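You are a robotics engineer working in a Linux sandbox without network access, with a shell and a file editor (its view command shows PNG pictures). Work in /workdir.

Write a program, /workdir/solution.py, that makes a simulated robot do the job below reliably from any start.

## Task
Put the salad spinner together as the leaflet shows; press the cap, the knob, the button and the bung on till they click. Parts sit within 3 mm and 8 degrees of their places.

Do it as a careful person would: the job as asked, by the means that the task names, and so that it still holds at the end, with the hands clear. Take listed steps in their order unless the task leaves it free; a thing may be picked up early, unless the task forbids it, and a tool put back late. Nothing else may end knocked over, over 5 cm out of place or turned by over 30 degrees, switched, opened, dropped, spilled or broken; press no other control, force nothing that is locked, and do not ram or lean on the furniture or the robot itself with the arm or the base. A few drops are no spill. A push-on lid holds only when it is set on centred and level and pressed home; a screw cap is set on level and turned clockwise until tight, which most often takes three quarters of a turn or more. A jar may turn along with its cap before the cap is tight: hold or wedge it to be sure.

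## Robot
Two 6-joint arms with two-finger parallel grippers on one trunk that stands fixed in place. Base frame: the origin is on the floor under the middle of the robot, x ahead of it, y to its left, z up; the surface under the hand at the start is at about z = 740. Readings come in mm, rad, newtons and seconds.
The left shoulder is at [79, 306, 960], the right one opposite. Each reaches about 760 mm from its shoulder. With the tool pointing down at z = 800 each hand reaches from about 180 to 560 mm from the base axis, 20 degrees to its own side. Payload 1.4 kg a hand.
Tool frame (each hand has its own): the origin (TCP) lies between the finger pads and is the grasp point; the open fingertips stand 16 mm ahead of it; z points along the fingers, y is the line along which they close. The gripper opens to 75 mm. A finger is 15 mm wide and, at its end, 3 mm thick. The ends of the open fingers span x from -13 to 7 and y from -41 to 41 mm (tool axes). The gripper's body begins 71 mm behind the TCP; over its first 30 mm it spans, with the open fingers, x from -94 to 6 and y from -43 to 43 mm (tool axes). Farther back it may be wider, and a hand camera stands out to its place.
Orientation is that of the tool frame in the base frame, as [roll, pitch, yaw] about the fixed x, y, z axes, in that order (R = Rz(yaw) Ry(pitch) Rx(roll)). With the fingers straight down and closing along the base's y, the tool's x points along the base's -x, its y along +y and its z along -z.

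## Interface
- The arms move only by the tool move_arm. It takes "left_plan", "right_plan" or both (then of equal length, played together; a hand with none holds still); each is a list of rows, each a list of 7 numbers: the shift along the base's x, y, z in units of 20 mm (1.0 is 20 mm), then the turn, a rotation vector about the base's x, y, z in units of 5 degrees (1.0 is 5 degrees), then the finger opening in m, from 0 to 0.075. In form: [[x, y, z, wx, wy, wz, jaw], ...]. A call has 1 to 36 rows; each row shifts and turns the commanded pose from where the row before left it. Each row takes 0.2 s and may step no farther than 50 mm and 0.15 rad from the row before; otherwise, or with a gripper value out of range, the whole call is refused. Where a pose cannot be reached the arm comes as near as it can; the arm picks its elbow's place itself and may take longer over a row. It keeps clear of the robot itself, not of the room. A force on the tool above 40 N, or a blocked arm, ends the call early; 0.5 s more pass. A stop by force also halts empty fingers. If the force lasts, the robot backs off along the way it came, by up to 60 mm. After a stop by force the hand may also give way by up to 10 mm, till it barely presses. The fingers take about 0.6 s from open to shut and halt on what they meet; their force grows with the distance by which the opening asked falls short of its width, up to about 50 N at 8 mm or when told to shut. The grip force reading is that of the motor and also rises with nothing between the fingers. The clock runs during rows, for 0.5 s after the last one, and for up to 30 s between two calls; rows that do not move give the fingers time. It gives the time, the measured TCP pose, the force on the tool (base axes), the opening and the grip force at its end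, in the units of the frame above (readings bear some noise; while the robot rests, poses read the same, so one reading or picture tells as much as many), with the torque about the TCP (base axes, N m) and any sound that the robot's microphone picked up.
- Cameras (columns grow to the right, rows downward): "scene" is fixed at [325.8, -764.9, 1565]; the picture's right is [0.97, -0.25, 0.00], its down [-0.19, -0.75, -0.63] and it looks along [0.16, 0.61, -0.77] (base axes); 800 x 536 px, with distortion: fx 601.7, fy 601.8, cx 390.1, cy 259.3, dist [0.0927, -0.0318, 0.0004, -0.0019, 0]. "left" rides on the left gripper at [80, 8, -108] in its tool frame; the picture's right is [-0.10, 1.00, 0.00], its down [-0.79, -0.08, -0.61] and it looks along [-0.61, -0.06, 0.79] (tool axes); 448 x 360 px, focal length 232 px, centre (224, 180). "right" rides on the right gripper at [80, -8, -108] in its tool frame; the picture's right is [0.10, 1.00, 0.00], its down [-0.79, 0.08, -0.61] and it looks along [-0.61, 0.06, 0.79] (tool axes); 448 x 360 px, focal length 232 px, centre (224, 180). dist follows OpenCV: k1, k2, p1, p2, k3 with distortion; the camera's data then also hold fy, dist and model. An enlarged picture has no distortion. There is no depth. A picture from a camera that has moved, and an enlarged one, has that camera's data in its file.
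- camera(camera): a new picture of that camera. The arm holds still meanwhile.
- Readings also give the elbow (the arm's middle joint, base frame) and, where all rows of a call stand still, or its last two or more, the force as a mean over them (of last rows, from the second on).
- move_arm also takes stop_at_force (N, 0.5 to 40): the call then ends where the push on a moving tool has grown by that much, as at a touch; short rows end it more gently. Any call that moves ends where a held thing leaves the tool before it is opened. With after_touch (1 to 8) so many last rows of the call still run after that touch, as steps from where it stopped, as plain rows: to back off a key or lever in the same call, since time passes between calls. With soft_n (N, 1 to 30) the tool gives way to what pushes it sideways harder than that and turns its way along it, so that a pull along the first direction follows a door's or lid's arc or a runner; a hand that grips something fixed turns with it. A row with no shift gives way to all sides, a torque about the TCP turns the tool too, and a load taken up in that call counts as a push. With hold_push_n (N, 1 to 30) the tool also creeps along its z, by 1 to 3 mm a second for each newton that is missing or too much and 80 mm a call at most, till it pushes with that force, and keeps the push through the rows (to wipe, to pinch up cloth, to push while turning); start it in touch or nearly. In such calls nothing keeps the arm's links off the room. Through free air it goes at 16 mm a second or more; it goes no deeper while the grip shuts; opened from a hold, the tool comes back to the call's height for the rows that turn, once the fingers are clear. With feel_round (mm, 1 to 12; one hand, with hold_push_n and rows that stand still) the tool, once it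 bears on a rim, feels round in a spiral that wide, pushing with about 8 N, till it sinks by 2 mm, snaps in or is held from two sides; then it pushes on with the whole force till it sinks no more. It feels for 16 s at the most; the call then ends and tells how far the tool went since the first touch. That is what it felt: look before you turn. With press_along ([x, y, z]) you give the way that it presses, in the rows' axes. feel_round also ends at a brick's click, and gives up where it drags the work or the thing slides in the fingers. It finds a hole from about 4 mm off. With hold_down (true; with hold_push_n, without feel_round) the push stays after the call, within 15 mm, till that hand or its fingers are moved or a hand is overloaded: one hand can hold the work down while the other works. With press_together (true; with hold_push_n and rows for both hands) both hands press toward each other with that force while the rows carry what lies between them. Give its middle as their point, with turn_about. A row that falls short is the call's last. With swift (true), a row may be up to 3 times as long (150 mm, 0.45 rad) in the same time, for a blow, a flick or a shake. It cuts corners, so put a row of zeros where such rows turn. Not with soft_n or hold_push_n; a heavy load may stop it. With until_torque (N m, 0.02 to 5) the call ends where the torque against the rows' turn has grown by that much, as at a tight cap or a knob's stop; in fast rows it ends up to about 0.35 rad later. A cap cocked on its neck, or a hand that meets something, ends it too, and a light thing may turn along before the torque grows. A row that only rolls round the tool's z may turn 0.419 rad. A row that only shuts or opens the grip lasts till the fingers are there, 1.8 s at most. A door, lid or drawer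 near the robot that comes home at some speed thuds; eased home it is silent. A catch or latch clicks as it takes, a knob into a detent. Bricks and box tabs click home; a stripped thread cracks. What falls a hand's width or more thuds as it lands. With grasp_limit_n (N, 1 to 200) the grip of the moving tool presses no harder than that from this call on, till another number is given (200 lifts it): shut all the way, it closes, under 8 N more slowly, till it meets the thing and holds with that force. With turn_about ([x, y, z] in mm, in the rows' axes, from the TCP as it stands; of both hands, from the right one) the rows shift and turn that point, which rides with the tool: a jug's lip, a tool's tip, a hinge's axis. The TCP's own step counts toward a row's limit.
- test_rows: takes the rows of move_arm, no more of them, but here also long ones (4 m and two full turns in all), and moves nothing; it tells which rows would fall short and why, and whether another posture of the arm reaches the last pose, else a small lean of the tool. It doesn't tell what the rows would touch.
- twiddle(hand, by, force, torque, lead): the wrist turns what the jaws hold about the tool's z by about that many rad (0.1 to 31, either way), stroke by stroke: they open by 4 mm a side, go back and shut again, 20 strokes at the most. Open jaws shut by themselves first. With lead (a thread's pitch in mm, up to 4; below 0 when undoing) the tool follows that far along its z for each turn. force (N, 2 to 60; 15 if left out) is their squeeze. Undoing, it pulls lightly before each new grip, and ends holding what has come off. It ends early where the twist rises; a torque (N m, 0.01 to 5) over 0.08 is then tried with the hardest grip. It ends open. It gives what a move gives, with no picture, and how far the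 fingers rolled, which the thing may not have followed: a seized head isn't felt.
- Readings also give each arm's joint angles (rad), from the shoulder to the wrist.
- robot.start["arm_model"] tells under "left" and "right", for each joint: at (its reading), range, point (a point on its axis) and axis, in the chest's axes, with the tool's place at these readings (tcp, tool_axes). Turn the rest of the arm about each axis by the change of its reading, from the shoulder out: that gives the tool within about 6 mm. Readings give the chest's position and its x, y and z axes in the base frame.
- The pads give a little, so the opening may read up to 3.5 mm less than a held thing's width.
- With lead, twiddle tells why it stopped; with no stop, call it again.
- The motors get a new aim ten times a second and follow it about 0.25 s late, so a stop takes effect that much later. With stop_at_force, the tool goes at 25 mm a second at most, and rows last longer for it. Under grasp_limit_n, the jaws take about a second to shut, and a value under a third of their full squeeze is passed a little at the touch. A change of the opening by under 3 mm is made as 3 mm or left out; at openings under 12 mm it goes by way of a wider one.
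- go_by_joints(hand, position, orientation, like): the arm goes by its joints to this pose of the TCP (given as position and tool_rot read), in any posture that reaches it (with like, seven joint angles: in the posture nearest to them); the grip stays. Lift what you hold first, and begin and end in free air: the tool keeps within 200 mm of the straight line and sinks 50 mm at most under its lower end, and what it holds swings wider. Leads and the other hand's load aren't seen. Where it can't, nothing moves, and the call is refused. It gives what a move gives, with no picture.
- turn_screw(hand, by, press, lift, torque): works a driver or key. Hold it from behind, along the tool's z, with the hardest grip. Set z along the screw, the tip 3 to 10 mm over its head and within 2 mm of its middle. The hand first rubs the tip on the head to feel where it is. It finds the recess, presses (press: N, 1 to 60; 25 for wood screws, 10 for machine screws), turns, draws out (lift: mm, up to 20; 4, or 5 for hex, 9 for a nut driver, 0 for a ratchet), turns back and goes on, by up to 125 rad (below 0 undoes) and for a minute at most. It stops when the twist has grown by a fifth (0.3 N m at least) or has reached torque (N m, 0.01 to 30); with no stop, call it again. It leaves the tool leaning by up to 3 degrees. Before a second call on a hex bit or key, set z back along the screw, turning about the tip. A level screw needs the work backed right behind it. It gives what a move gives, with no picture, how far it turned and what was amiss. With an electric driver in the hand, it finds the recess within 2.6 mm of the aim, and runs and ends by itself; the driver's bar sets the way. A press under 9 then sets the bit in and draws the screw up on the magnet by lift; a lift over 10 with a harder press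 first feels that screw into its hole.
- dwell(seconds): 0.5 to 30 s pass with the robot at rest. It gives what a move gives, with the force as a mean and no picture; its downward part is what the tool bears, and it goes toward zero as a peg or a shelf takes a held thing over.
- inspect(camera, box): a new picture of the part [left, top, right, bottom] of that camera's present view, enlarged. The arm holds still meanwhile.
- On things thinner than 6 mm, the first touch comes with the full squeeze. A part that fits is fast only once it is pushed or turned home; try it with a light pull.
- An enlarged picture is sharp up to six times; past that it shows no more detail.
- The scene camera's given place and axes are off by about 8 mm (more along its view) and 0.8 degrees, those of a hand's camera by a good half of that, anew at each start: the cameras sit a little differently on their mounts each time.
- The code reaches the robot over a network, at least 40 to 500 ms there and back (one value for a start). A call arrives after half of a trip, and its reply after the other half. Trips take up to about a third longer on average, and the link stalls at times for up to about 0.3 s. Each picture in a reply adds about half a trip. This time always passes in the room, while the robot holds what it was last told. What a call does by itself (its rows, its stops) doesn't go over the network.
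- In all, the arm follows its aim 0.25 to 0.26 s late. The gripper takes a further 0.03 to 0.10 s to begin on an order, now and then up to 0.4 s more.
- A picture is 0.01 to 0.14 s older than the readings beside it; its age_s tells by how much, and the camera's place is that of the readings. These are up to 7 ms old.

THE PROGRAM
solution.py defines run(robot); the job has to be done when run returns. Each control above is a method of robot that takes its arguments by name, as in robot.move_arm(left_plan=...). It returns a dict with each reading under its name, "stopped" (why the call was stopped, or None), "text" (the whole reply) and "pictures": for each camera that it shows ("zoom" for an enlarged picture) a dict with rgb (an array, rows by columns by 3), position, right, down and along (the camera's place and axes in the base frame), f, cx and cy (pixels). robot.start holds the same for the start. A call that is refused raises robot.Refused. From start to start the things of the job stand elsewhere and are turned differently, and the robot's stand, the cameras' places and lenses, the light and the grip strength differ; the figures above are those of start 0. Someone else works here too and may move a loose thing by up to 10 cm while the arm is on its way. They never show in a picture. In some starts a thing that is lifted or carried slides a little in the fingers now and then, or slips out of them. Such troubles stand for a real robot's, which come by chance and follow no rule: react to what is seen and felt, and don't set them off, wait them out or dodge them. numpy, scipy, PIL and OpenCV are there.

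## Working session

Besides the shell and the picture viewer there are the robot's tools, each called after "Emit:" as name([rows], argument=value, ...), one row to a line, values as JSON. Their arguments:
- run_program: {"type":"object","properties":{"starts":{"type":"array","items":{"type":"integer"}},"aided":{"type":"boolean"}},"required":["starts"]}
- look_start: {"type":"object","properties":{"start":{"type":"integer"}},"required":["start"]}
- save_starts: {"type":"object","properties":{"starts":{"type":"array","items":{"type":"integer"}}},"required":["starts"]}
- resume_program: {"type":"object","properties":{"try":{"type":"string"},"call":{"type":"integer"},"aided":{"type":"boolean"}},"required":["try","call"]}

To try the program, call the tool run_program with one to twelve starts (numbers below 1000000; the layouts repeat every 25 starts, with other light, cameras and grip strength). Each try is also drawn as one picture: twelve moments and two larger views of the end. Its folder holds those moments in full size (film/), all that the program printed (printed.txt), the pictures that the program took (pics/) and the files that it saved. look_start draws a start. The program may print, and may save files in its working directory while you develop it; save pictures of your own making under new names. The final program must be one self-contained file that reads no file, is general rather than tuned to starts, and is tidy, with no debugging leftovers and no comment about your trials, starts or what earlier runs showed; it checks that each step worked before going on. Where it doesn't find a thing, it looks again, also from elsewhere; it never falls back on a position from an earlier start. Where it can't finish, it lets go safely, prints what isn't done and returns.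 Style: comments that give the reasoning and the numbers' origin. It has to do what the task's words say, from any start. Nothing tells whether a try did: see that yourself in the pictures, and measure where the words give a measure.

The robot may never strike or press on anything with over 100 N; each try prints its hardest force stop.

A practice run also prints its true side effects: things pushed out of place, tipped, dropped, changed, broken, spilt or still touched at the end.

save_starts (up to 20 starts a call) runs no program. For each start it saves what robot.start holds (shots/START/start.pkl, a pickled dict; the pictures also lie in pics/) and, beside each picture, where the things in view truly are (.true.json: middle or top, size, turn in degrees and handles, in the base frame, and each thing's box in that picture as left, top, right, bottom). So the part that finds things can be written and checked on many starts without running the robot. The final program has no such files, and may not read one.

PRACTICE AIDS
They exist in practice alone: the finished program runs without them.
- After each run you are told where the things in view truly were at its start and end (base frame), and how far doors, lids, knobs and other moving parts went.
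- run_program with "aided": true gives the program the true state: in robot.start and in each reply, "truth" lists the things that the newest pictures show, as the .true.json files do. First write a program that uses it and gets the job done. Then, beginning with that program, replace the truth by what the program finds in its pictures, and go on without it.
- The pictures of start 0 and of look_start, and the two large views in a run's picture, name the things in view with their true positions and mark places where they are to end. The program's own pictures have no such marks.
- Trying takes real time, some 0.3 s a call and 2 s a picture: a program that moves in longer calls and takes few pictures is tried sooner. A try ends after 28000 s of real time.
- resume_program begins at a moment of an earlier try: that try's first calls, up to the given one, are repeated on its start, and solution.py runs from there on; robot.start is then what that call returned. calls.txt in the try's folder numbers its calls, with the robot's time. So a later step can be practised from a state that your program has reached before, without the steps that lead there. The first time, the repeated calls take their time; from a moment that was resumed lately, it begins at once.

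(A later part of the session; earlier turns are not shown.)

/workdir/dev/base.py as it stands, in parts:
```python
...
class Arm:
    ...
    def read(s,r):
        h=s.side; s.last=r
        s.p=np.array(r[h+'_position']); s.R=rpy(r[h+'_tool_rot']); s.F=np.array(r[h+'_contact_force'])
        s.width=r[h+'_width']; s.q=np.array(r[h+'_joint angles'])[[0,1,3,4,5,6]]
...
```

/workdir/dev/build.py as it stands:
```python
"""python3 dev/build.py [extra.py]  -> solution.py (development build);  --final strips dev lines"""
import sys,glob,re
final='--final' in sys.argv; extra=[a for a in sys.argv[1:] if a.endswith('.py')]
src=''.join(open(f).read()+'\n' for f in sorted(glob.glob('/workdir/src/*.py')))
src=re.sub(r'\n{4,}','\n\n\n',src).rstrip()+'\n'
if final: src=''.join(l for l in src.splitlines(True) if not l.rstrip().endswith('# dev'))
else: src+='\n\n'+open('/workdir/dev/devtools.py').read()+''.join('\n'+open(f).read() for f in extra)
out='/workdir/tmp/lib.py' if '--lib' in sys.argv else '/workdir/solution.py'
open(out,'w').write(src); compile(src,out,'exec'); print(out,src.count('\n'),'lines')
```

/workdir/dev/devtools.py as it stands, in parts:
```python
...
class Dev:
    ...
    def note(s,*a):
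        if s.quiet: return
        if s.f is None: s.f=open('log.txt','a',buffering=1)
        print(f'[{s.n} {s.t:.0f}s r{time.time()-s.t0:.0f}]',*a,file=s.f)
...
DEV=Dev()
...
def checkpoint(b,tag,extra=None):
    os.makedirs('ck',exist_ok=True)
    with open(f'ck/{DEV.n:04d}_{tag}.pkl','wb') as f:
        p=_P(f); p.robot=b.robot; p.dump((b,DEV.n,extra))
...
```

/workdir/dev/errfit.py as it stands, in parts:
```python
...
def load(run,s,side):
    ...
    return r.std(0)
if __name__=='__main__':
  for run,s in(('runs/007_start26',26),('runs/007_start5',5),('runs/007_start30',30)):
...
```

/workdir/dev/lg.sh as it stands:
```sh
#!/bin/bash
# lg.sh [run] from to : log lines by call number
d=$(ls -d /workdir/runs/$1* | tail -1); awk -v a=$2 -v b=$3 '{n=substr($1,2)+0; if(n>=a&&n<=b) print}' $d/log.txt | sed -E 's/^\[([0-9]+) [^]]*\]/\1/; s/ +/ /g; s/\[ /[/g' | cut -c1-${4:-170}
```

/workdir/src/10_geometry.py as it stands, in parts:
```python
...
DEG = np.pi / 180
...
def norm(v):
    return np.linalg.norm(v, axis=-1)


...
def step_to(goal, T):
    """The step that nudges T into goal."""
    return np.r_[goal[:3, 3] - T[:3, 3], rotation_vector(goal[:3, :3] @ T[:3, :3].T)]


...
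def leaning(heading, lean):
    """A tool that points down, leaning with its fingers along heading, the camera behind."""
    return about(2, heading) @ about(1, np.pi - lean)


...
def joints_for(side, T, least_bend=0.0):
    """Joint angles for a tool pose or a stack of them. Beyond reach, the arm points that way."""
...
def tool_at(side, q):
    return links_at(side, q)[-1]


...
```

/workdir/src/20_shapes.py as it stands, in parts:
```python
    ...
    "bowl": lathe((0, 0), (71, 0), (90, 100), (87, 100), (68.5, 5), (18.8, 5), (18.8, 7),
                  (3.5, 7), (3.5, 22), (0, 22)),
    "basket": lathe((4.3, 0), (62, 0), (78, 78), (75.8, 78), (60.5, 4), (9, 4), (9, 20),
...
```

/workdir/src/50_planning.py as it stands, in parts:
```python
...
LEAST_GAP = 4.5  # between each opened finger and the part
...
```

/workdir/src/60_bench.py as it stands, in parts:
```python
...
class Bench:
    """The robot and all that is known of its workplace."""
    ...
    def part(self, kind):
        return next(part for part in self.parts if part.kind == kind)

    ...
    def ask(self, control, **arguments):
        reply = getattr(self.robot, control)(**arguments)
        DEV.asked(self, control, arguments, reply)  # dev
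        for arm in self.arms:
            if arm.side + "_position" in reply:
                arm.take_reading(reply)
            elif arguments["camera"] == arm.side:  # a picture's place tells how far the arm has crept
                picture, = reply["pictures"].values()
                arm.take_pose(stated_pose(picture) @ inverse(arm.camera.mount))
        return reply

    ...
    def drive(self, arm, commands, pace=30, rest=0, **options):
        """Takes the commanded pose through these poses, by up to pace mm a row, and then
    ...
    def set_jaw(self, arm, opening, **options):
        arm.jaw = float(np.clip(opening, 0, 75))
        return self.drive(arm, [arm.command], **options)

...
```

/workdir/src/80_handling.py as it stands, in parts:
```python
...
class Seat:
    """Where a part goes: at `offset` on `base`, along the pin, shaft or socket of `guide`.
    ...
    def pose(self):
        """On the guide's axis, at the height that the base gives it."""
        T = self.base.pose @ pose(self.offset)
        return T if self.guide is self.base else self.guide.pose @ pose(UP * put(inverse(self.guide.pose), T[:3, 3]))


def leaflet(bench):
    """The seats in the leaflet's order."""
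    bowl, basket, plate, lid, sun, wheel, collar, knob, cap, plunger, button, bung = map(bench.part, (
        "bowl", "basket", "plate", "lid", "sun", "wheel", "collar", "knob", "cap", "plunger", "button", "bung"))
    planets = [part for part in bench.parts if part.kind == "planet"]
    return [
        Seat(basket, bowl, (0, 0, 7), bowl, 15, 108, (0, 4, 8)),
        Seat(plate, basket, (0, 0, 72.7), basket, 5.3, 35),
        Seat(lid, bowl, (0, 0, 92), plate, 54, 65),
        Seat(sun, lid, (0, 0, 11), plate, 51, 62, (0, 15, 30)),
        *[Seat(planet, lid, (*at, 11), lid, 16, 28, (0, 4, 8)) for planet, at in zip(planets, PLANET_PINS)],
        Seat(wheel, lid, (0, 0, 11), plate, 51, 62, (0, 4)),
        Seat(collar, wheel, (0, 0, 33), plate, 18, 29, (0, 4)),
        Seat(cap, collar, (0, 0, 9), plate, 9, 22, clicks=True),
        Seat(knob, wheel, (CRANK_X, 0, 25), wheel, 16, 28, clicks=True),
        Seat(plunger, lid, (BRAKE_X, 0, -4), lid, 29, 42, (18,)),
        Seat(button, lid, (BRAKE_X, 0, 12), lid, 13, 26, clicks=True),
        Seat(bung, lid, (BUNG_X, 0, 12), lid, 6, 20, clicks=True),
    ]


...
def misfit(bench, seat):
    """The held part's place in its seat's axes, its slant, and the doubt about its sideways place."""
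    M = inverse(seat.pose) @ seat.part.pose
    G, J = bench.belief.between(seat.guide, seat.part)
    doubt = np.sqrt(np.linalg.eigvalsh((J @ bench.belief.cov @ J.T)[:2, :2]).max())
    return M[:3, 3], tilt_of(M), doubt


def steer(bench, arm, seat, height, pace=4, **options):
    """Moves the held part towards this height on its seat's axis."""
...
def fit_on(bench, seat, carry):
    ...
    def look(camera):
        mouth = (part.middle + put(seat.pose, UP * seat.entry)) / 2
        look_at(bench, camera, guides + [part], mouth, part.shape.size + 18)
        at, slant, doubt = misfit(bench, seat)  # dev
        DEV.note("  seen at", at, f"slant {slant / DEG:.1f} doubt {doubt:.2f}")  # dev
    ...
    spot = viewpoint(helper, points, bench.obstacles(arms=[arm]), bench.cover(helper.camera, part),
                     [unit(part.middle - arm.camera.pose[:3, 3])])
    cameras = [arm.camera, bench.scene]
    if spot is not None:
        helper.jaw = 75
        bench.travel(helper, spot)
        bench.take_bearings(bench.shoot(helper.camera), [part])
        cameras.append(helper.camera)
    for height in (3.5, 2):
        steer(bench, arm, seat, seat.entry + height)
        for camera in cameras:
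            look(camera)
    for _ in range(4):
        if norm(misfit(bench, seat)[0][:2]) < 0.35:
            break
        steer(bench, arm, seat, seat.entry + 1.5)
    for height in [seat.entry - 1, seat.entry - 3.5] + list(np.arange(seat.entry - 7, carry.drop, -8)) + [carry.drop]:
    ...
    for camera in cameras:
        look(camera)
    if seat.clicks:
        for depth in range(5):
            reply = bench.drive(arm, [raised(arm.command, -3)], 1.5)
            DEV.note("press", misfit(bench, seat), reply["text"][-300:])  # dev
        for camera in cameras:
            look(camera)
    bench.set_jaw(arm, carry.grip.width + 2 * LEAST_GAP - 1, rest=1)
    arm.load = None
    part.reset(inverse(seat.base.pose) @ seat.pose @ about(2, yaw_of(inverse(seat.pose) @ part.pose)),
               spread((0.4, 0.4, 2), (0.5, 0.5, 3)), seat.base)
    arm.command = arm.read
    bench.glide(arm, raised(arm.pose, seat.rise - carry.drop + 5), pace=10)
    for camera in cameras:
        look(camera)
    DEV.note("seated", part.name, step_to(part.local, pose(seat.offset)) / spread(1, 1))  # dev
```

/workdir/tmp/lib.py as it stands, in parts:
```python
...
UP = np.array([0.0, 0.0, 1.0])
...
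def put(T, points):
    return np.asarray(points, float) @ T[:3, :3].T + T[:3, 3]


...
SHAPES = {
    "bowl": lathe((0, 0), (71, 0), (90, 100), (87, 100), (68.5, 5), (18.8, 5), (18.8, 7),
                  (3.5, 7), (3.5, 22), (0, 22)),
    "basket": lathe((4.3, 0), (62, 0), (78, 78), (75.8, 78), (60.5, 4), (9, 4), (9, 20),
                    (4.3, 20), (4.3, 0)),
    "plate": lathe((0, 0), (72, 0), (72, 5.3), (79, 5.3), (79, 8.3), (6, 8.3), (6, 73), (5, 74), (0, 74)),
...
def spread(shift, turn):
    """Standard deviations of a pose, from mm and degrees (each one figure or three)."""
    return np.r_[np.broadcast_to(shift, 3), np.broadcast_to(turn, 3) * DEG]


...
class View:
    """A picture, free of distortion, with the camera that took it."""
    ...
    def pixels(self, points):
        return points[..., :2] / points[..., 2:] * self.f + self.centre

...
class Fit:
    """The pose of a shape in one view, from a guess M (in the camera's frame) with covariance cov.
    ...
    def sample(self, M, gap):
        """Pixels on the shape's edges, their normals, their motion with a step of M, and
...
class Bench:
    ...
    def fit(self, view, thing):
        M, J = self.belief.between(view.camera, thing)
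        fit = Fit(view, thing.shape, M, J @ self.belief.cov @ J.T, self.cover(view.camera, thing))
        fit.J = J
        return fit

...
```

View /workdir/tmp/m.png

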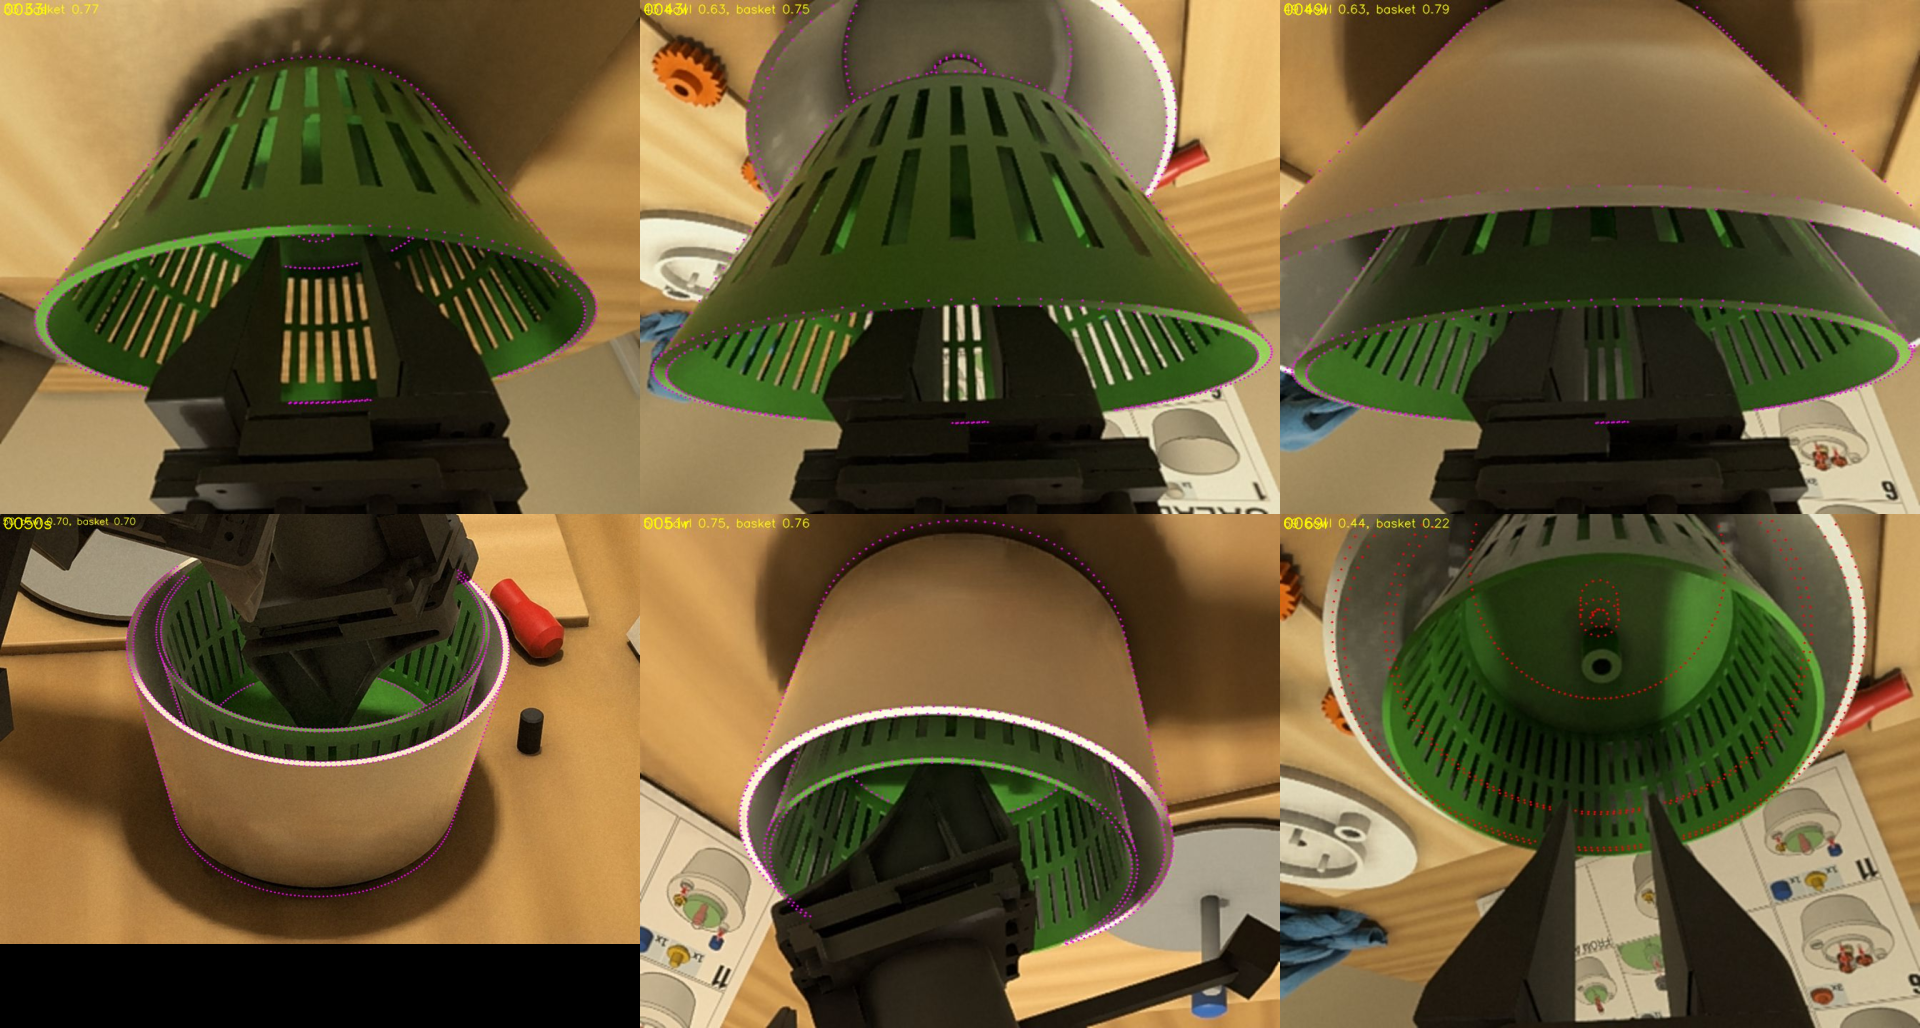

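```bash
cd /workdir; cat > dev/exp3.py <<'EOF'
def run(robot):
    b=Bench(robot); out=[]
    L,R=b.arms
    def go(qs,rest=0):
        plans={}
        for a,q in zip(b.arms,qs):
            T=tool_at(a.side,q); plans[a.side+'_plan']=[[*map(float,step_to(T,a.command)/spread(20,5)),.075]]+[[0]*6+[.075]]*rest; a.command=T
        r=b.ask('move_arm',**plans); rec(qs,r)
    def rec(qs,r): out.append((r['time'],np.array(qs),np.array([a.q for a in b.arms]),np.array([r[a.side+'_joint angles'] for a in b.arms]),np.array([a.force for a in b.arms])))
    for P in ([pose((500,200,900))@leaning(-15*DEG,20*DEG),pose((600,-250,880))@leaning(5*DEG,40*DEG)],[pose((330,350,900))@leaning(20*DEG,0*DEG),pose((420,-100,930))@leaning(60*DEG,50*DEG)]):
        for a,T in zip(b.arms,P): b.drive(a,[T],30)
        q0=np.array([joints_for(a.side,T) for a,T in zip(b.arms,P)])
        amp=np.array([1,1,-1.5,2,2,2])*DEG
        for s in np.r_[np.linspace(0,1,9),np.linspace(1,-1,17)[1:],np.linspace(-1,0,9)[1:]]: go(q0+s*amp)
        for t in (1,2,6): rec(q0,b.ask('dwell',seconds=t))
        for s in (1,0,-1,0,.5,0,-.5,0): go(q0+s*amp); rec(q0+s*amp,b.ask('dwell',seconds=1))
    pickle.dump(out,open('hyst.pkl','wb'))
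EOF
sed -i 's/elif arguments\["camera"\] == arm.side:/elif arguments.get("camera") == arm.side:/' src/60_bench.py; python3 dev/build.py dev/exp3.py
```

```text
/workdir/solution.py 1419 lines
```

Emit:
run_program(starts=[1,7], aided=true)

```text
start 1: the program ran to its end; ended at 146 s after 108 calls; force stops 0; side effects: none; picture: runs/012_start1/film.png
truly, at the start (base frame, mm): spinner bowl middle [508.0, 40.0, 790.0], turned -90.0 degrees; spinner basket middle [586.0, 380.0, 787.0], turned -90.0 degrees; drive plate middle [430.0, 256.0, 785.0], turned -90.0 degrees; spinner lid middle [570.0, -283.0, 761.0], turned -90.0 degrees; small gear middle [617.0, -115.0, 757.0], turned 20.0 degrees; planet gear middle [573.0, -128.0, 757.0], turned -90.0 degrees; planet gear middle [498.0, -118.0, 757.0], turned -8.0 degrees; planet gear middle [428.0, -91.0, 757.0], turned 43.0 degrees; crank wheel middle [386.0, -325.0, 768.0], turned 119.0 degrees; spacer collar middle [433.0, -208.0, 752.0], turned -90.0 degrees; brake plunger middle [623.0, 69.0, 751.0], turned 112.0 degrees; centre cap middle [373.0, -142.0, 755.0], turned -52.0 degrees; crank knob middle [638.0, 160.0, 754.0], turned -140.0 degrees; brake button middle [453.0, 428.0, 759.0], turned -90.0 degrees; bung middle [367.0, 460.0, 759.0], turned -176.0 degrees; gear board middle [508.0, -238.0, 744.0], turned -90.0 degrees
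truly, at the end (base frame, mm): spinner bowl middle [508.0, 40.0, 790.0], turned -90.0 degrees; spinner basket middle [586.0, 380.0, 787.0], turned -90.0 degrees; drive plate middle [430.0, 256.0, 785.0], turned -90.0 degrees; spinner lid middle [570.0, -283.0, 761.0], turned -90.0 degrees; small gear middle [617.0, -115.0, 757.0], turned 20.0 degrees; planet gear middle [573.0, -128.0, 757.0], turned -90.0 degrees; planet gear middle [498.0, -118.0, 757.0], turned -8.0 degrees; planet gear middle [428.0, -91.0, 757.0], turned 43.0 degrees; crank wheel middle [386.0, -325.0, 768.0], turned 119.0 degrees; spacer collar middle [433.0, -208.0, 752.0], turned -90.0 degrees; brake plunger middle [623.0, 69.0, 751.0], turned 112.0 degrees; centre cap middle [373.0, -142.0, 755.0], turned -52.0 degrees; crank knob middle [638.0, 160.0, 754.0], turned -140.0 degrees; brake button middle [453.0, 428.0, 759.0], turned -90.0 degrees; bung middle [367.0, 460.0, 759.0], turned -176.0 degrees; basket board middle [508.0, 318.0, 744.0], turned -90.0 degrees

start 7: the program ran to its end; ended at 148 s after 108 calls; force stops 0; side effects: none; picture: runs/012_start7/film.png
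truly, at the start (base frame, mm): spinner bowl middle [520.0, 39.0, 790.0], turned -88.0 degrees; spinner basket middle [634.0, 405.0, 787.0], turned 38.0 degrees; drive plate middle [392.0, 240.0, 785.0], turned -87.0 degrees; spinner lid middle [570.0, -283.0, 761.0], turned -90.0 degrees; small gear middle [637.0, -100.0, 757.0], turned 159.0 degrees; planet gear middle [573.0, -128.0, 757.0], turned -90.0 degrees; planet gear middle [496.0, -99.0, 757.0], turned 11.0 degrees; planet gear middle [375.0, -98.0, 757.0], turned 111.0 degrees; crank wheel middle [384.0, -292.0, 768.0], turned 93.0 degrees; spacer collar middle [433.0, -208.0, 752.0], turned -90.0 degrees; centre cap middle [418.0, -399.0, 752.0], turned -49.0 degrees; crank knob middle [653.0, 80.0, 751.0], turned -103.0 degrees; brake button middle [404.0, 476.0, 757.0], turned -76.0 degrees; bung middle [452.0, 403.0, 759.0], turned -180.0 degrees; basket board middle [508.0, 318.0, 744.0], turned -90.0 degrees; gear board middle [508.0, -238.0, 744.0], turned -90.0 degrees
truly, at the end (base frame, mm): spinner bowl middle [520.0, 39.0, 790.0], turned -88.0 degrees; spinner basket middle [634.0, 405.0, 787.0], turned 38.0 degrees; drive plate middle [392.0, 240.0, 785.0], turned -87.0 degrees; spinner lid middle [570.0, -283.0, 761.0], turned -90.0 degrees; small gear middle [637.0, -100.0, 757.0], turned 159.0 degrees; planet gear middle [573.0, -128.0, 757.0], turned -90.0 degrees; planet gear middle [496.0, -99.0, 757.0], turned 11.0 degrees; planet gear middle [375.0, -98.0, 757.0], turned 111.0 degrees; crank wheel middle [384.0, -292.0, 768.0], turned 93.0 degrees; spacer collar middle [433.0, -208.0, 752.0], turned -90.0 degrees; centre cap middle [418.0, -399.0, 752.0], turned -49.0 degrees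; crank knob middle [653.0, 80.0, 751.0], turned -103.0 degrees; brake button middle [404.0, 476.0, 757.0], turned -76.0 degrees; bung middle [452.0, 403.0, 759.0], turned -180.0 degrees; basket board middle [508.0, 318.0, 744.0], turned -90.0 degrees; gear board middle [508.0, -238.0, 744.0], turned -90.0 degrees
```

```bash
cd /workdir; python3 -c "import matplotlib; print(matplotlib.__version__)"; cat > tmp/h.py <<'EOF'
import pickle,numpy as np
np.set_printoptions(precision=2,suppress=True,linewidth=200)
for run in ('012_start1','012_start7'):
    o=pickle.load(open(f'runs/{run}/hyst.pkl','rb'))
    C=np.degrees([x[1] for x in o]); Q=np.degrees([x[2] for x in o]); lag=C-Q
    for p in (0,52):
        for a in (0,1):
            up=lag[p+6:p+9,a].mean(0); dn=lag[p+20:p+25,a].mean(0)
            print(run,p,a,'centre',(up+dn)/2,'half',np.abs(up-dn)/2,'sd',lag[p+16:p+25,a].std(0))
    if run=='012_start1':
        for i in list(range(0,52)): print(i,C[i,1,1]-C[0,1,1],lag[i,1])
EOF
python3 tmp/h.py
```

```text
012_start1 0 0 centre [-0.09 -0.28  0.41 -0.37  0.03  0.06] half [0.08 0.34 0.3  0.6  0.48 0.63] sd [0.08 0.09 0.13 0.09 0.17 0.13]
012_start1 0 1 centre [-0.08 -0.04  0.16 -0.34 -0.09 -0.02] half [0.01 0.15 0.02 0.63 0.42 0.58] sd [0.04 0.15 0.32 0.24 0.12 0.09]
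012_start1 52 0 centre [-0.09 -0.15  0.3  -0.26  0.08  0.01] half [0.17 0.18 0.19 0.43 0.51 0.68] sd [0.12 0.08 0.13 0.1  0.14 0.1 ]
012_start1 52 1 centre [ 0.01 -0.1  -0.04  0.03 -0.12 -0.03] half [0.06 0.36 0.36 0.83 0.54 0.56] sd [0.1  0.12 0.15 0.21 0.13 0.11]
0 0.0 [-0.    0.02  0.02 -0.56 -0.33 -0.52]
1 0.125 [ 0.02  0.06 -0.13 -0.05 -0.15 -0.35]
2 0.2499999999999929 [ 0.15  0.03  0.07  0.04  0.1  -0.09]
3 0.375 [ 0.01  0.14 -0.09  0.5   0.23  0.09]
4 0.5 [ 0.13  0.24 -0.24  0.73  0.48  0.34]
5 0.625 [0.05 0.01 0.35 0.16 0.47 0.55]
6 0.75 [ 0.05  0.2  -0.03  0.53  0.66  0.8 ]
7 0.875 [-0.19 -0.04  0.47  0.05  0.09  0.45]
8 1.0 [-0.13  0.15  0.1   0.29  0.24  0.42]
9 0.875 [-0.13  0.03  0.26  0.12 -0.12  0.04]
10 0.75 [-0.05 -0.12  0.5  -0.16 -0.2  -0.13]
11 0.625 [-0.04 -0.13  0.24 -0.41 -0.35 -0.29]
12 0.5 [-0.15 -0.2   0.26 -0.56 -0.72 -0.61]
13 0.375 [-0.02 -0.3   0.41 -0.84 -0.61 -0.35]
14 0.2499999999999929 [-0.04 -0.32  0.09 -0.73 -0.5  -0.44]
15 0.125 [-0.05 -0.12  0.12 -0.8  -0.44 -0.5 ]
16 0.0 [-0.05 -0.32  0.4  -1.07 -0.67 -0.65]
17 -0.125 [-0.09 -0.23  0.18 -1.06 -0.63 -0.62]
18 -0.25 [-0.16 -0.33  0.32 -1.17 -0.59 -0.73]
19 -0.375 [-0.13 -0.35  0.43 -1.34 -0.75 -0.64]
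20 -0.5 [-0.05  0.08 -0.42 -0.59 -0.46 -0.6 ]
21 -0.625 [-0.12 -0.04 -0.25 -0.71 -0.67 -0.81]
22 -0.75 [-0.08 -0.25  0.28 -1.06 -0.63 -0.49]
23 -0.8750000000000071 [-0.05 -0.3   0.43 -1.18 -0.38 -0.58]
24 -1.0 [-0.04 -0.43  0.64 -1.33 -0.42 -0.51]
25 -0.8750000000000071 [-0.09 -0.24  0.06 -0.75 -0.21 -0.18]
26 -0.75 [-0.07 -0.21  0.32 -0.57  0.05  0.07]
27 -0.625 [-0.09 -0.11  0.13 -0.28  0.1   0.22]
28 -0.5 [-0.12  0.07 -0.1   0.06  0.32  0.43]
29 -0.375 [-0.02  0.19 -0.28  0.31  0.55  0.66]
30 -0.25 [0.08 0.09 0.17 0.38 0.72 0.68]
31 -0.125 [ 0.03 -0.02  0.5   0.01  0.36  0.71]
32 0.0 [0.03 0.11 0.32 0.14 0.53 0.87]
33 0.0 [-0.01  0.09  0.36  0.12  0.39  0.84]
34 0.0 [-0.02  0.08  0.36  0.12  0.38  0.83]
35 0.0 [-0.02  0.05  0.37  0.15  0.38  0.83]
36 1.0 [ 0.04  0.42 -0.13  0.72  0.83  0.96]
37 1.0 [ 0.04  0.37 -0.12  0.53  0.63  0.78]
38 0.0 [ 0.01 -0.25  0.16 -1.06 -0.5  -0.61]
39 0.0 [ 0.02 -0.22  0.13 -0.9  -0.31 -0.51]
40 -1.0 [-0.08 -0.17  0.13 -1.08 -0.86 -0.76]
41 -1.0 [ 0.01 -0.09 -0.11 -0.69 -0.49 -0.48]
42 0.0 [-0.01  0.58 -0.52  0.96  0.62  0.96]
43 0.0 [-0.05  0.5  -0.28  0.46  0.33  0.89]
44 0.5 [ 0.14  0.54 -0.46  0.78  0.8   0.87]
45 0.5 [ 0.13  0.48 -0.31  0.46  0.72  0.77]
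46 0.0 [-0.04  0.02  0.46 -0.6  -0.2  -0.19]
47 0.0 [-0.03  0.04  0.4  -0.56 -0.19 -0.19]
48 -0.5 [ 0.02 -0.32  0.58 -1.42 -0.59 -0.55]
49 -0.5 [ 0.13 -0.18  0.18 -0.81 -0.13 -0.42]
50 0.0 [0.07 0.18 0.09 0.01 0.44 0.42]
51 0.0 [0.02 0.18 0.08 0.02 0.27 0.43]
012_start7 0 0 centre [-0.02 -0.14  0.11  0.    0.03 -0.03] half [0.11 0.12 0.04 0.55 0.49 0.49] sd [0.07 0.13 0.19 0.2  0.15 0.14]
012_start7 0 1 centre [-0.   -0.16  0.03 -0.02 -0.07  0.01] half [0.14 0.19 0.12 0.37 0.39 0.53] sd [0.07 0.09 0.16 0.18 0.14 0.09]
012_start7 52 0 centre [ 0.06 -0.2   0.16 -0.1   0.11  0.1 ] half [0.14 0.16 0.14 0.43 0.48 0.52] sd [0.04 0.14 0.14 0.09 0.06 0.14]
012_start7 52 1 centre [-0.04 -0.12 -0.03  0.01 -0.2  -0.03] half [0.01 0.27 0.18 0.57 0.33 0.5 ] sd [0.05 0.06 0.08 0.11 0.09 0.1 ]Traceback (most recent call last):
  File "<string>", line 1, in <module>
    import matplotlib; print(matplotlib.__version__)
    ^^^^^^^^^^^^^^^^^
ModuleNotFoundError: No module named 'matplotlib'
```

```bash
cd /workdir; python3 - <<'EOF'
import re
s=open('src/20_shapes.py').read()
s=s.replace("(3.5, 7), (3.5, 22), (0, 22)),","(3.5, 7), (3.5, 30), (0, 30)),")
open('src/20_shapes.py','w').write(s)
s=open('src/80_handling.py').read()
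s=s.replace("Seat(basket, bowl, (0, 0, 7), bowl, 15, 108, (0, 4, 8))","Seat(basket, bowl, (0, 0, 7), bowl, 23, 108, (0, 4, 8))")
a=s.index("    for height in (3.5, 2):"); b=s.index("    bench.set_jaw(arm, carry.grip.width + 2 * LEAST_GAP - 1")
s=s[:a]+'''    for height in (4, 2.5):
        steer(bench, arm, seat, seat.entry + height)
        for camera in cameras:
            look(camera)
    for _ in range(2):
        if norm(misfit(bench, seat)[0][:2]) < 1:
            break
        steer(bench, arm, seat, seat.entry + 2.5)
    checkpoint(bench, "over_" + part.kind, (seat, arm))  # dev
    reply = bench.drive(arm, [arm.command], hold_push_n=18 if seat.clicks else 6, feel_round=4, press_along=[0, 0, -1])
    DEV.note("felt", misfit(bench, seat), reply["text"].split("\\n")[0:2])  # dev
    for camera in cameras:
        look(camera)
'''+s[b:]
open('src/80_handling.py','w').write(s)
EOF
ls runs/011_start1/ck; sed -i "s|^RESUME=.*|RESUME='011*/ck/*_basket.pkl'; STOP='lid'|" dev/exp2.py; python3 dev/build.py dev/exp2.py
```

```text
0027_basket.pkl
0071_plate.pkl
0114_lid.pkl
/workdir/solution.py 1424 lines
```

Emit:
resume_program(try="011_start1", call=27, aided=true)

```text
start 1: the program ran to its end; ended at 237 s after 115 calls; force stops 0; side effects: none; picture: runs/013_start1/film.png
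truly, at the start (base frame, mm): spinner bowl middle [508.0, 40.0, 790.0], turned -90.0 degrees; spinner basket middle [586.0, 380.0, 787.0], turned -90.0 degrees; drive plate middle [430.0, 256.0, 785.0], turned -90.0 degrees; spinner lid middle [570.0, -283.0, 761.0], turned -90.0 degrees; small gear middle [617.0, -115.0, 757.0], turned 20.0 degrees; planet gear middle [573.0, -128.0, 757.0], turned -90.0 degrees; planet gear middle [498.0, -118.0, 757.0], turned -8.0 degrees; planet gear middle [428.0, -91.0, 757.0], turned 43.0 degrees; crank wheel middle [386.0, -325.0, 768.0], turned 119.0 degrees; spacer collar middle [433.0, -208.0, 752.0], turned -90.0 degrees; brake plunger middle [623.0, 69.0, 751.0], turned 112.0 degrees; centre cap middle [373.0, -142.0, 755.0], turned -52.0 degrees; crank knob middle [638.0, 160.0, 754.0], turned -140.0 degrees; brake button middle [453.0, 428.0, 759.0], turned -90.0 degrees; bung middle [367.0, 460.0, 759.0], turned -176.0 degrees; gear board middle [508.0, -238.0, 744.0], turned -90.0 degrees
truly, at the end (base frame, mm): spinner bowl middle [508.0, 40.0, 790.0], turned -90.0 degrees; drive plate middle [509.0, 40.0, 862.0], turned -112.0 degrees; spinner lid middle [510.0, 40.0, 846.0], turned -93.0 degrees; small gear middle [617.0, -115.0, 757.0], turned 20.0 degrees; planet gear middle [573.0, -128.0, 757.0], turned -90.0 degrees; planet gear middle [498.0, -118.0, 757.0], turned -8.0 degrees; planet gear middle [428.0, -91.0, 757.0], turned 43.0 degrees; crank wheel middle [386.0, -325.0, 768.0], turned 119.0 degrees; spacer collar middle [433.0, -208.0, 752.0], turned -90.0 degrees; brake plunger middle [623.0, 69.0, 751.0], turned 112.0 degrees; centre cap middle [373.0, -142.0, 755.0], turned -52.0 degrees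; crank knob middle [638.0, 160.0, 754.0], turned -140.0 degrees; brake button middle [453.0, 428.0, 759.0], turned -90.0 degrees; bung middle [367.0, 460.0, 759.0], turned -176.0 degrees; gear board middle [508.0, -238.0, 744.0], turned -90.0 degrees; basket board middle [508.0, 318.0, 744.0], turned -90.0 degrees
```

```bash
cd /workdir; dev/lg.sh 013 42 170 420 | grep -v ' fit ' | cut -c1-520
```

```text
43 seen at [1.13 -3.97 105.68] slant 0.6 doubt 0.42
44 seen at [1.5 -3.56 105.6 ] slant 0.7 doubt 0.32
45 move l 9 [3.63 1.55 -76.6 ] -> [507.1 32.7 811.3] F [-0.1 -0.6 0.2] w 16.5 57.0 
45 steer 29.0: at [-0.62 0.27 31.75] slant 0.8 doubt 0.85 lag [0.8 0.03 -1.61 -0.03 -0.6 -0.07]
46 move r 22 [348.97 376.19 -33.18] -> [545.6 -136.5 966.4] F [-1. 0. -1.1] w 75.0 0.0 
48 move l 2 [-0.74 -0.59 -4.23] -> [506.2 32.5 806.6] F [0.3 1.1 1.1] w 16.5 57.3 
48 steer 27.0: at [-1.16 -0.24 27.11] slant 0.8 doubt 0.88 lag [0.97 -0.36 -1.14 -0.03 -0.6 -0.07]
49 seen at [-2.61 0.44 26.52] slant 0.7 doubt 0.30
50 seen at [-2.45 0.81 26.35] slant 0.8 doubt 0.22
51 seen at [-2.43 0.98 26.32] slant 0.8 doubt 0.21
52 move l 1 [-1.01 -2.41 -0.83] -> [505.2 30.7 805.7] F [-3.9 2.3 0.1] w 16.5 57.4 
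52 steer 25.5: at [-1.21 -0.2 25.51] slant 0.9 doubt 0.38 lag [0.96 -0.97 -1.07 -0.08 -0.59 0.08]
53 seen at [-0.83 -0.1 25.41] slant 0.9 doubt 0.38
54 seen at [-1.22 0.45 25.66] slant 0.8 doubt 0.30
55 seen at [-1.32 0.6 25.62] slant 0.8 doubt 0.27
56 move l 1 [-0.96 -1.19 -0.15] -> [502.9 29.5 802.5] F [3.3 -2.2 -1.5] w 16.5 57.0 
56 steer 25.5: at [-0.28 -1.89 22.57] slant 0.8 doubt 0.45 lag [2.3 -0.96 1.98 -0.41 -1.22 0.37]
57 move l 1 [1.89 -0.3 2.93] -> [505. 28.4 804.6] F [3.3 -2.2 -2.4] w 16.5 56.5 
57 steer 25.5: at [0.83 0.45 24.55] slant 0.3 doubt 0.49 lag [2.09 -0.17 2.81 -0.26 -0.78 0.26]
58 move l 1 [0. 0. 0.] -> [506.2 30.3 785.4] F [0.7 -2.2 6.7] w 16.5 56.7 {'hold_push_n': 6, 'feel_round': 4, 'press_along': [0, 0, -1]} 
58 felt (array([0.12, 0.94, 5.55]), np.float64(0.00425022946253903), np.float64(0.6400261529501728)) ['time: 110.9', 'left_position: [506.2, 30.3, 785.4]']
59 seen at [-0.21 0.28 5.29] slant 0.3 doubt 0.23
60 seen at [-0.02 0.46 5.17] slant 0.2 doubt 0.19
61 seen at [0.05 0.5 5.17] slant 0.2 doubt 0.18
62 move l 2 [0. 0. 0.] -> [507.3 30.3 785. ] F [0.5 -0.3 0.7] w 26.6 0.0 
63 move l 14 [0. 0. 113.] -> [509.8 28.6 893.4] F [0.9 -0.5 -1.1] w 26.6 0.0 
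64 seen at [0.45 0.21 5.66] slant 0.2 doubt 0.30
65 seen at [0.61 0.44 5.46] slant 0.2 doubt 0.23
66 seen at [0.65 0.5 5.46] slant 0.2 doubt 0.21
66 seated basket [0.65 0.5 5.46 -0.1 -0.13 -30.44]
66 truth [([509.0, 40.0, 791.0], 0, [752.0, 830.0])] [([508.0, 40.0, 790.0], 0, [740.0, 840.0])]
66 ===== plate left lean 25.000000000000004 w 12 drop 0.0 cost 0.23367765360040443
67 move r 22 [-346.18 -375.45 33.22] -> [203.6 -508.9 1002.8] F [0.9 -2.1 1. ] w 75.0 0.1 
68 move l 10 [-79.77 225.46 -36.7 ] -> [427.2 253.8 861.4] F [-0.2 0.2 1.1] w 29.6 0.1 
72 move l 6 [-2.48 0.19 -37.16] -> [425.5 255.8 825.2] F [0.1 -0.3 1.6] w 29.6 0.0 
74 move l 2 [-0.97 -0.86 -8.41] -> [424.5 255.6 816.8] F [-0.1 -0.6 1.3] w 29.6 0.0 
75 move l 1 [0.83 -0.71 -2.86] -> [424.3 254.9 813.6] F [-3.1 -0.1 1.9] w 29.6 0.0 
76 move l 1 [0.92 -0.72 0.21] -> [425.2 253.5 813.1] F [0.8 0.6 0.4] w 29.6 0.1 
77 move l 1 [0.02 0.87 0.83] -> [425.7 253.6 813.2] F [-0.2 0.6 0.3] w 29.6 0.0 
77 at grasp, off [-0.48 0.78 0.76 0.15 0.14 0.31]
78 move l 2 [0. 0. 0.] -> [425.7 253.6 813.2] F [0.6 0.8 1.7] w 11.0 56.5 
79 move l 3 [0. 0. 22.] -> [428.7 253.5 832.3] F [-0.3 0.7 -2. ] w 11.0 57.8 
80 in hand [0.16 0.14 -0.82 0.04 0.19 -0.02]
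81 move l 18 [76.9 -221.69 90.17] -> [499.1 34.7 926.7] F [0.3 0.8 -0.4] w 11.0 56.9 
83 seen at [0.5 -5.37 33.4 ] slant 0.9 doubt 0.63
84 seen at [0.73 -4.56 32.78] slant 1.1 doubt 0.52
85 move l 2 [4.01 -0.63 -21.55] -> [504.1 36.1 906.6] F [-0.4 0.2 1. ] w 11.0 57.0 
85 steer 11.3: at [-2.52 -1.49 12.84] slant 1.1 doubt 0.66 lag [2.67 -3.9 -2.07 -1.22 -0.37 -0.22]
86 move r 21 [281.45 420.8 -53.89] -> [481.5 -91.2 952. ] F [-0.8 -0.3 1.2] w 75.0 0.1 
88 move l 1 [-1.3 -1.82 -0.72] -> [504.8 33.5 903.7] F [2. -1.1 0.5] w 11.0 56.9 
88 steer 9.3: at [-1.88 0.96 9.81] slant 0.5 doubt 0.73 lag [0.67 -3.12 0.11 -0.62 -0.12 0.01]
89 seen at [-1.47 1.07 9.91] slant 0.4 doubt 0.73
90 seen at [-1.85 1.35 10.17] slant 0.4 doubt 0.54
91 seen at [-2.13 1.17 9.92] slant 0.5 doubt 0.42
92 move l 1 [-2.11 -1.22 -2.11] -> [502.2 32.9 899.7] F [3.1 -0.1 -0.5] w 11.0 56.9 
92 steer 7.8: at [-0.42 -1.22 5.96] slant 0.6 doubt 0.50 lag [1.16 -3.74 1.99 -0.72 -0.39 0.04]
93 seen at [-0.02 -0.49 6.09] slant 0.5 doubt 0.51
94 seen at [-0.29 -0.38 6.2 ] slant 0.6 doubt 0.42
95 seen at [-0.55 -0.56 5.97] slant 0.6 doubt 0.36
96 move l 1 [0. 0. 0.] -> [502.4 34.2 893.4] F [-2.8 1.7 5.1] w 10.8 56.8 {'hold_push_n': 6, 'feel_round': 4, 'press_along': [0, 0, -1]} 
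96 felt (array([-0.59, 0.39, -0.85]), np.float64(0.028597627670865197), np.float64(0.5571237745427281)) ['time: 175.1', 'left_position: [502.4, 34.2, 893.4]']
97 seen at [-0.08 0.59 -1.03] slant 1.6 doubt 0.57
98 seen at [-0.57 0.3 -0.54] slant 1.5 doubt 0.45
99 seen at [-0.38 0.33 -0.25] slant 1.4 doubt 0.40
100 move l 2 [0. 0. 0.] -> [501.7 34.2 890.6] F [-0.7 -0.1 0.9] w 19.9 0.1 
101 move l 7 [0. 0. 40.] -> [500.1 35.1 924.8] F [3.9 -2.1 0.6] w 19.9 0.2 
102 seen at [-0.16 0.13 2.19] slant 0.1 doubt 0.34
103 seen at [-0.03 0.84 0.6 ] slant 0.1 doubt 0.31
104 seen at [-0.03 0.85 0.55] slant 0.1 doubt 0.28
104 seated plate [-0.03 0.85 0.55 0.05 -0.02 9.6 ]
104 truth [([510.0, 40.0, 862.0], 0, [825.0, 899.0])] [([508.0, 40.0, 790.0], 0, [740.0, 840.0])]
104 ===== lid right lean 35.00000000000002 w 5 drop 0.0 cost 0.6311518977252706
105 move l 20 [-303.91 504.59 79.72] -> [196.1 542. 1007.7] F [0.6 2.5 1.9] w 19.9 0.0 
106 move r 11 [98.5 -241.77 -151.1 ] -> [580.8 -332.7 803.5] F [0.5 0. 1.7] w 22.6 0.0 
110 move r 2 [1.87 2.41 -21.61] -> [581.6 -330.1 780.3] F [0.1 -0.9 0.6] w 22.6 0.0 
112 move r 2 [-1.08 0.54 -7.41] -> [582.5 -329.5 773.6] F [-0.3 -0.7 0.7] w 22.6 0.0 
113 move r 1 [0.1 -0.06 -2.83] -> [582.8 -330.2 770.9] F [-0.2 0.4 1.9] w 22.6 0.1 
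113 at grasp, off [-0.24 -0.21 -0.13 0.05 0.01 0.02]
114 move r 2 [0. 0. 0.] -> [584.4 -330.1 770.7] F [-3.9 0. 1.8] w 4.6 57.3 
115 move r 3 [0. 0. 22.] -> [582.1 -330.3 784.8] F [0.2 0. -2.6] w 4.6 56.9 
116 in hand [0.55 -0.02 -0.55 -0.53 0.25 0.15]
117 move r 25 [-60.14 313.97 132.28] -> [520.4 -16.5 917.4] F [3.3 2.8 -0.1] w 4.6 56.9 
119 seen at [3.99 -4.76 60.48] slant 1.7 doubt 0.60
120 seen at [4.08 -5.01 61.02] slant 1.9 doubt 0.58
121 move r 1 [5.32 2.27 -0.1 ] -> [523.9 -14.7 917.2] F [3. 2.8 1.1] w 4.6 57.1 
121 steer 60.0: at [0.91 -1.53 60.48] slant 0.7 doubt 0.57 lag [4.9 2.78 4.05 0.39 -1.63 -0.51]
122 move l 20 [292.04 -423.79 -10.11] -> [485.9 118. 999.3] F [0.2 -0.3 1.5] w 74.7 0.0 
124 move r 2 [-1.05 -0.07 -4.18] -> [527.6 -12.1 916.8] F [2.4 3.2 3.8] w 4.6 57.1 
124 steer 58.0: at [-3.17 1.75 60.5 ] slant 1.4 doubt 0.68 lag [0.15 0.12 0.27 -0.11 -0.35 -0.4 ]
125 seen at [-3.42 2.5 61.02] slant 1.6 doubt 0.57
126 seen at [-3.36 3.51 60.92] slant 1.6 doubt 0.53
127 seen at [-3.5 3.5 60.84] slant 1.6 doubt 0.51
128 move r 2 [-3.98 -1.41 -3.55] -> [526.8 -10.7 916.2] F [-4.2 -4.1 -0.1] w 4.6 57.2 
128 steer 56.5: at [-3.67 1.83 59.39] slant 0.9 doubt 0.56 lag [-3.03 -2.69 -2.69 -0.77 0.58 -0.34]
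129 seen at [-3.69 1.81 59.7 ] slant 0.9 doubt 0.51
130 seen at [-3.83 1.84 60.26] slant 1.0 doubt 0.45
131 seen at [-3.72 1.88 60.43] slant 1.0 doubt 0.43
132 move r 2 [-2.74 -2.45 -3.48] -> [525.1 -11.1 914.8] F [1.1 -0.1 3.9] w 4.6 57.0 
132 steer 56.5: at [-2.6 0.71 58.57] slant 0.7 doubt 0.38 lag [-4.07 -4.74 -4.77 -1.23 1.11 -0.15]
133 move r 1 [-1.62 -2.16 -2.06] -> [524.3 -12.4 912.6] F [2.3 1.4 5.4] w 4.8 56.5 
133 steer 56.5: at [-1.46 -0.08 56.25] slant 0.8 doubt 0.41 lag [-4.89 -5.6 -4.63 -1.32 1.2 -0.13]
134 move r 1 [0. 0. 0.] -> [522.2 -13.5 859.1] F [1.6 1.4 4.4] w 4.8 57.0 {'hold_push_n': 6, 'feel_round': 4, 'press_along': [0, 0, -1]} stopped in row 1 (right hand): it sank and bears again, or is held from two sides; the commanded pose is now the measured one stopped in row 1 (right hand): it sank and bears again, or is held from two sides; the commanded pose is now the measured one
134 felt (array([2.24, 0.85, -3.47]), np.float64(0.0941186605614611), np.float64(0.8265370046501114)) ['time: 229.5', 'left_position: [486.1, 118.1, 997.9]']
135 seen at [1.9 0.66 -2.57] slant 5.3 doubt 0.68
136 seen at [1.9 0.66 -2.57] slant 5.3 doubt 0.68
137 seen at [1.89 0.66 -2.56] slant 5.3 doubt 0.67
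138 move r 2 [0. 0. 0.] -> [522.1 -13.9 858.9] F [2.4 2.4 3.2] w 12.7 0.0 
139 move r 10 [0. 0. 70.] -> [524.6 -12.7 927.9] F [-1.7 -2.2 -1.8] w 12.7 0.1 
140 seen at [0.06 0.02 2.17] slant 0.1 doubt 0.39
141 seen at [0.26 -0.06 1.98] slant 0.0 doubt 0.29
142 seen at [-0.16 -0.1 1.67] slant 0.0 doubt 0.22
142 seated lid [0.77 1.52 1.67 -0.15 -0.12 -2.16]
142 truth [([510.0, 40.0, 846.0], 0, [833.0, 860.0])] [([508.0, 40.0, 790.0], 0, [740.0, 840.0])]
```

```bash
cd /workdir; cat > dev/show.py <<'EOF'
"""python3 dev/show.py out.png cols width pkl[:kind[:zoom]]... : overlay of the present SHAPES, refitted, on saved views"""
import sys
exec(open('/workdir/tmp/lib.py').read()); DEV.quiet=True
def load(f):
    name,pic,recs=pickle.load(open(f,'rb')); pic['rgb']=cv2.imdecode(pic['rgb'],1); return View(None,pic),recs
if __name__=='__main__':
    out,cols,W=sys.argv[1],int(sys.argv[2]),int(sys.argv[3]); tiles=[]
    for a in sys.argv[4:]:
        f,kind,rad=(a.split(':')+['',''])[:3]; v,recs=load(f); items=[]; c=None
        for r in recs:
            if r['kind'] and r['kind']!='board' and (not kind or r['kind'] in kind.split(',')):
                sh=SHAPES[r['kind']]; fit=Fit(v,sh,r['pose'],np.diag(spread(.5,.5)**2),lambda p:np.zeros(len(p),bool))
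                items.append(fit.sample(fit.pose,5 if not rad else 3)[0]); c=put(fit.pose,sh.middle if not rad or '@' not in rad else UP*float(rad.split('@')[1]))
        if rad and c is not None: u=v.pixels(c); h=float(rad.split('@')[0])*v.f/c[2]
        else: u=v.extent/2; h=v.extent[0]/2
        k=W/2/h; A=np.array([[k,0,W/2-k*u[0]],[0,k,W*.4-k*u[1]]]); im=cv2.warpAffine(v.rgb,A,(W,int(W*.8)),flags=cv2.INTER_CUBIC)
        im=(255*(im/255.)**.7).astype(np.uint8)[...,::-1].copy()
        for us in items:
            for p in us@A[:,:2].T+A[:,2]: cv2.circle(im,(int(p[0]*16),int(p[1]*16)),16,(255,0,255),-1,cv2.LINE_AA,4)
        cv2.putText(im,a.split('/')[-1],(4,16),0,.5,(0,255,255),1); tiles.append(im)
    while len(tiles)%cols: tiles.append(0*tiles[0])
    cv2.imwrite(out,np.vstack([np.hstack(tiles[i:i+cols]) for i in range(0,len(tiles),cols)]))
EOF
python3 dev/build.py --lib; V=runs/013_start1/v; ls $V | grep jpg | tr '\n' ' '; python3 dev/show.py tmp/m.png 3 640 runs/011_start1/v/0003.pkl:bowl:100 runs/011_start1/v/0011.pkl:bowl:100 $V/0064.pkl:basket:50@10 $V/0091.pkl:plate $V/0127.pkl:lid $V/0142.pkl:lid
```

```text
/workdir/tmp/lib.py 1396 lines
0030l.jpg 0031s.jpg 0033l.jpg 0040l.jpg 0042l.jpg 0043l.jpg 0044s.jpg 0047r.jpg 0049l.jpg 0050s.jpg 0051r.jpg 0053l.jpg 0054s.jpg 0055r.jpg 0059l.jpg 0060s.jpg 0061r.jpg 0064l.jpg 0065s.jpg 0066r.jpg 0069l.jpg 0070l.jpg 0071s.jpg 0073l.jpg 0080l.jpg 0082l.jpg 0083l.jpg 0084s.jpg 0087r.jpg 0089l.jpg 0090s.jpg 0091r.jpg 0093l.jpg 0094s.jpg 0095r.jpg 0097l.jpg 0098s.jpg 0099r.jpg 0102l.jpg 0103s.jpg 0104r.jpg 0108r.jpg 0109s.jpg 0111r.jpg 0116r.jpg 0118r.jpg 0119r.jpg 0120s.jpg 0123l.jpg 0125r.jpg 0126s.jpg 0127l.jpg 0129r.jpg 0130s.jpg 0131l.jpg 0135r.jpg 0136s.jpg 0137l.jpg 0140r.jpg 0141s.jpg 0142l.jpg 
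```

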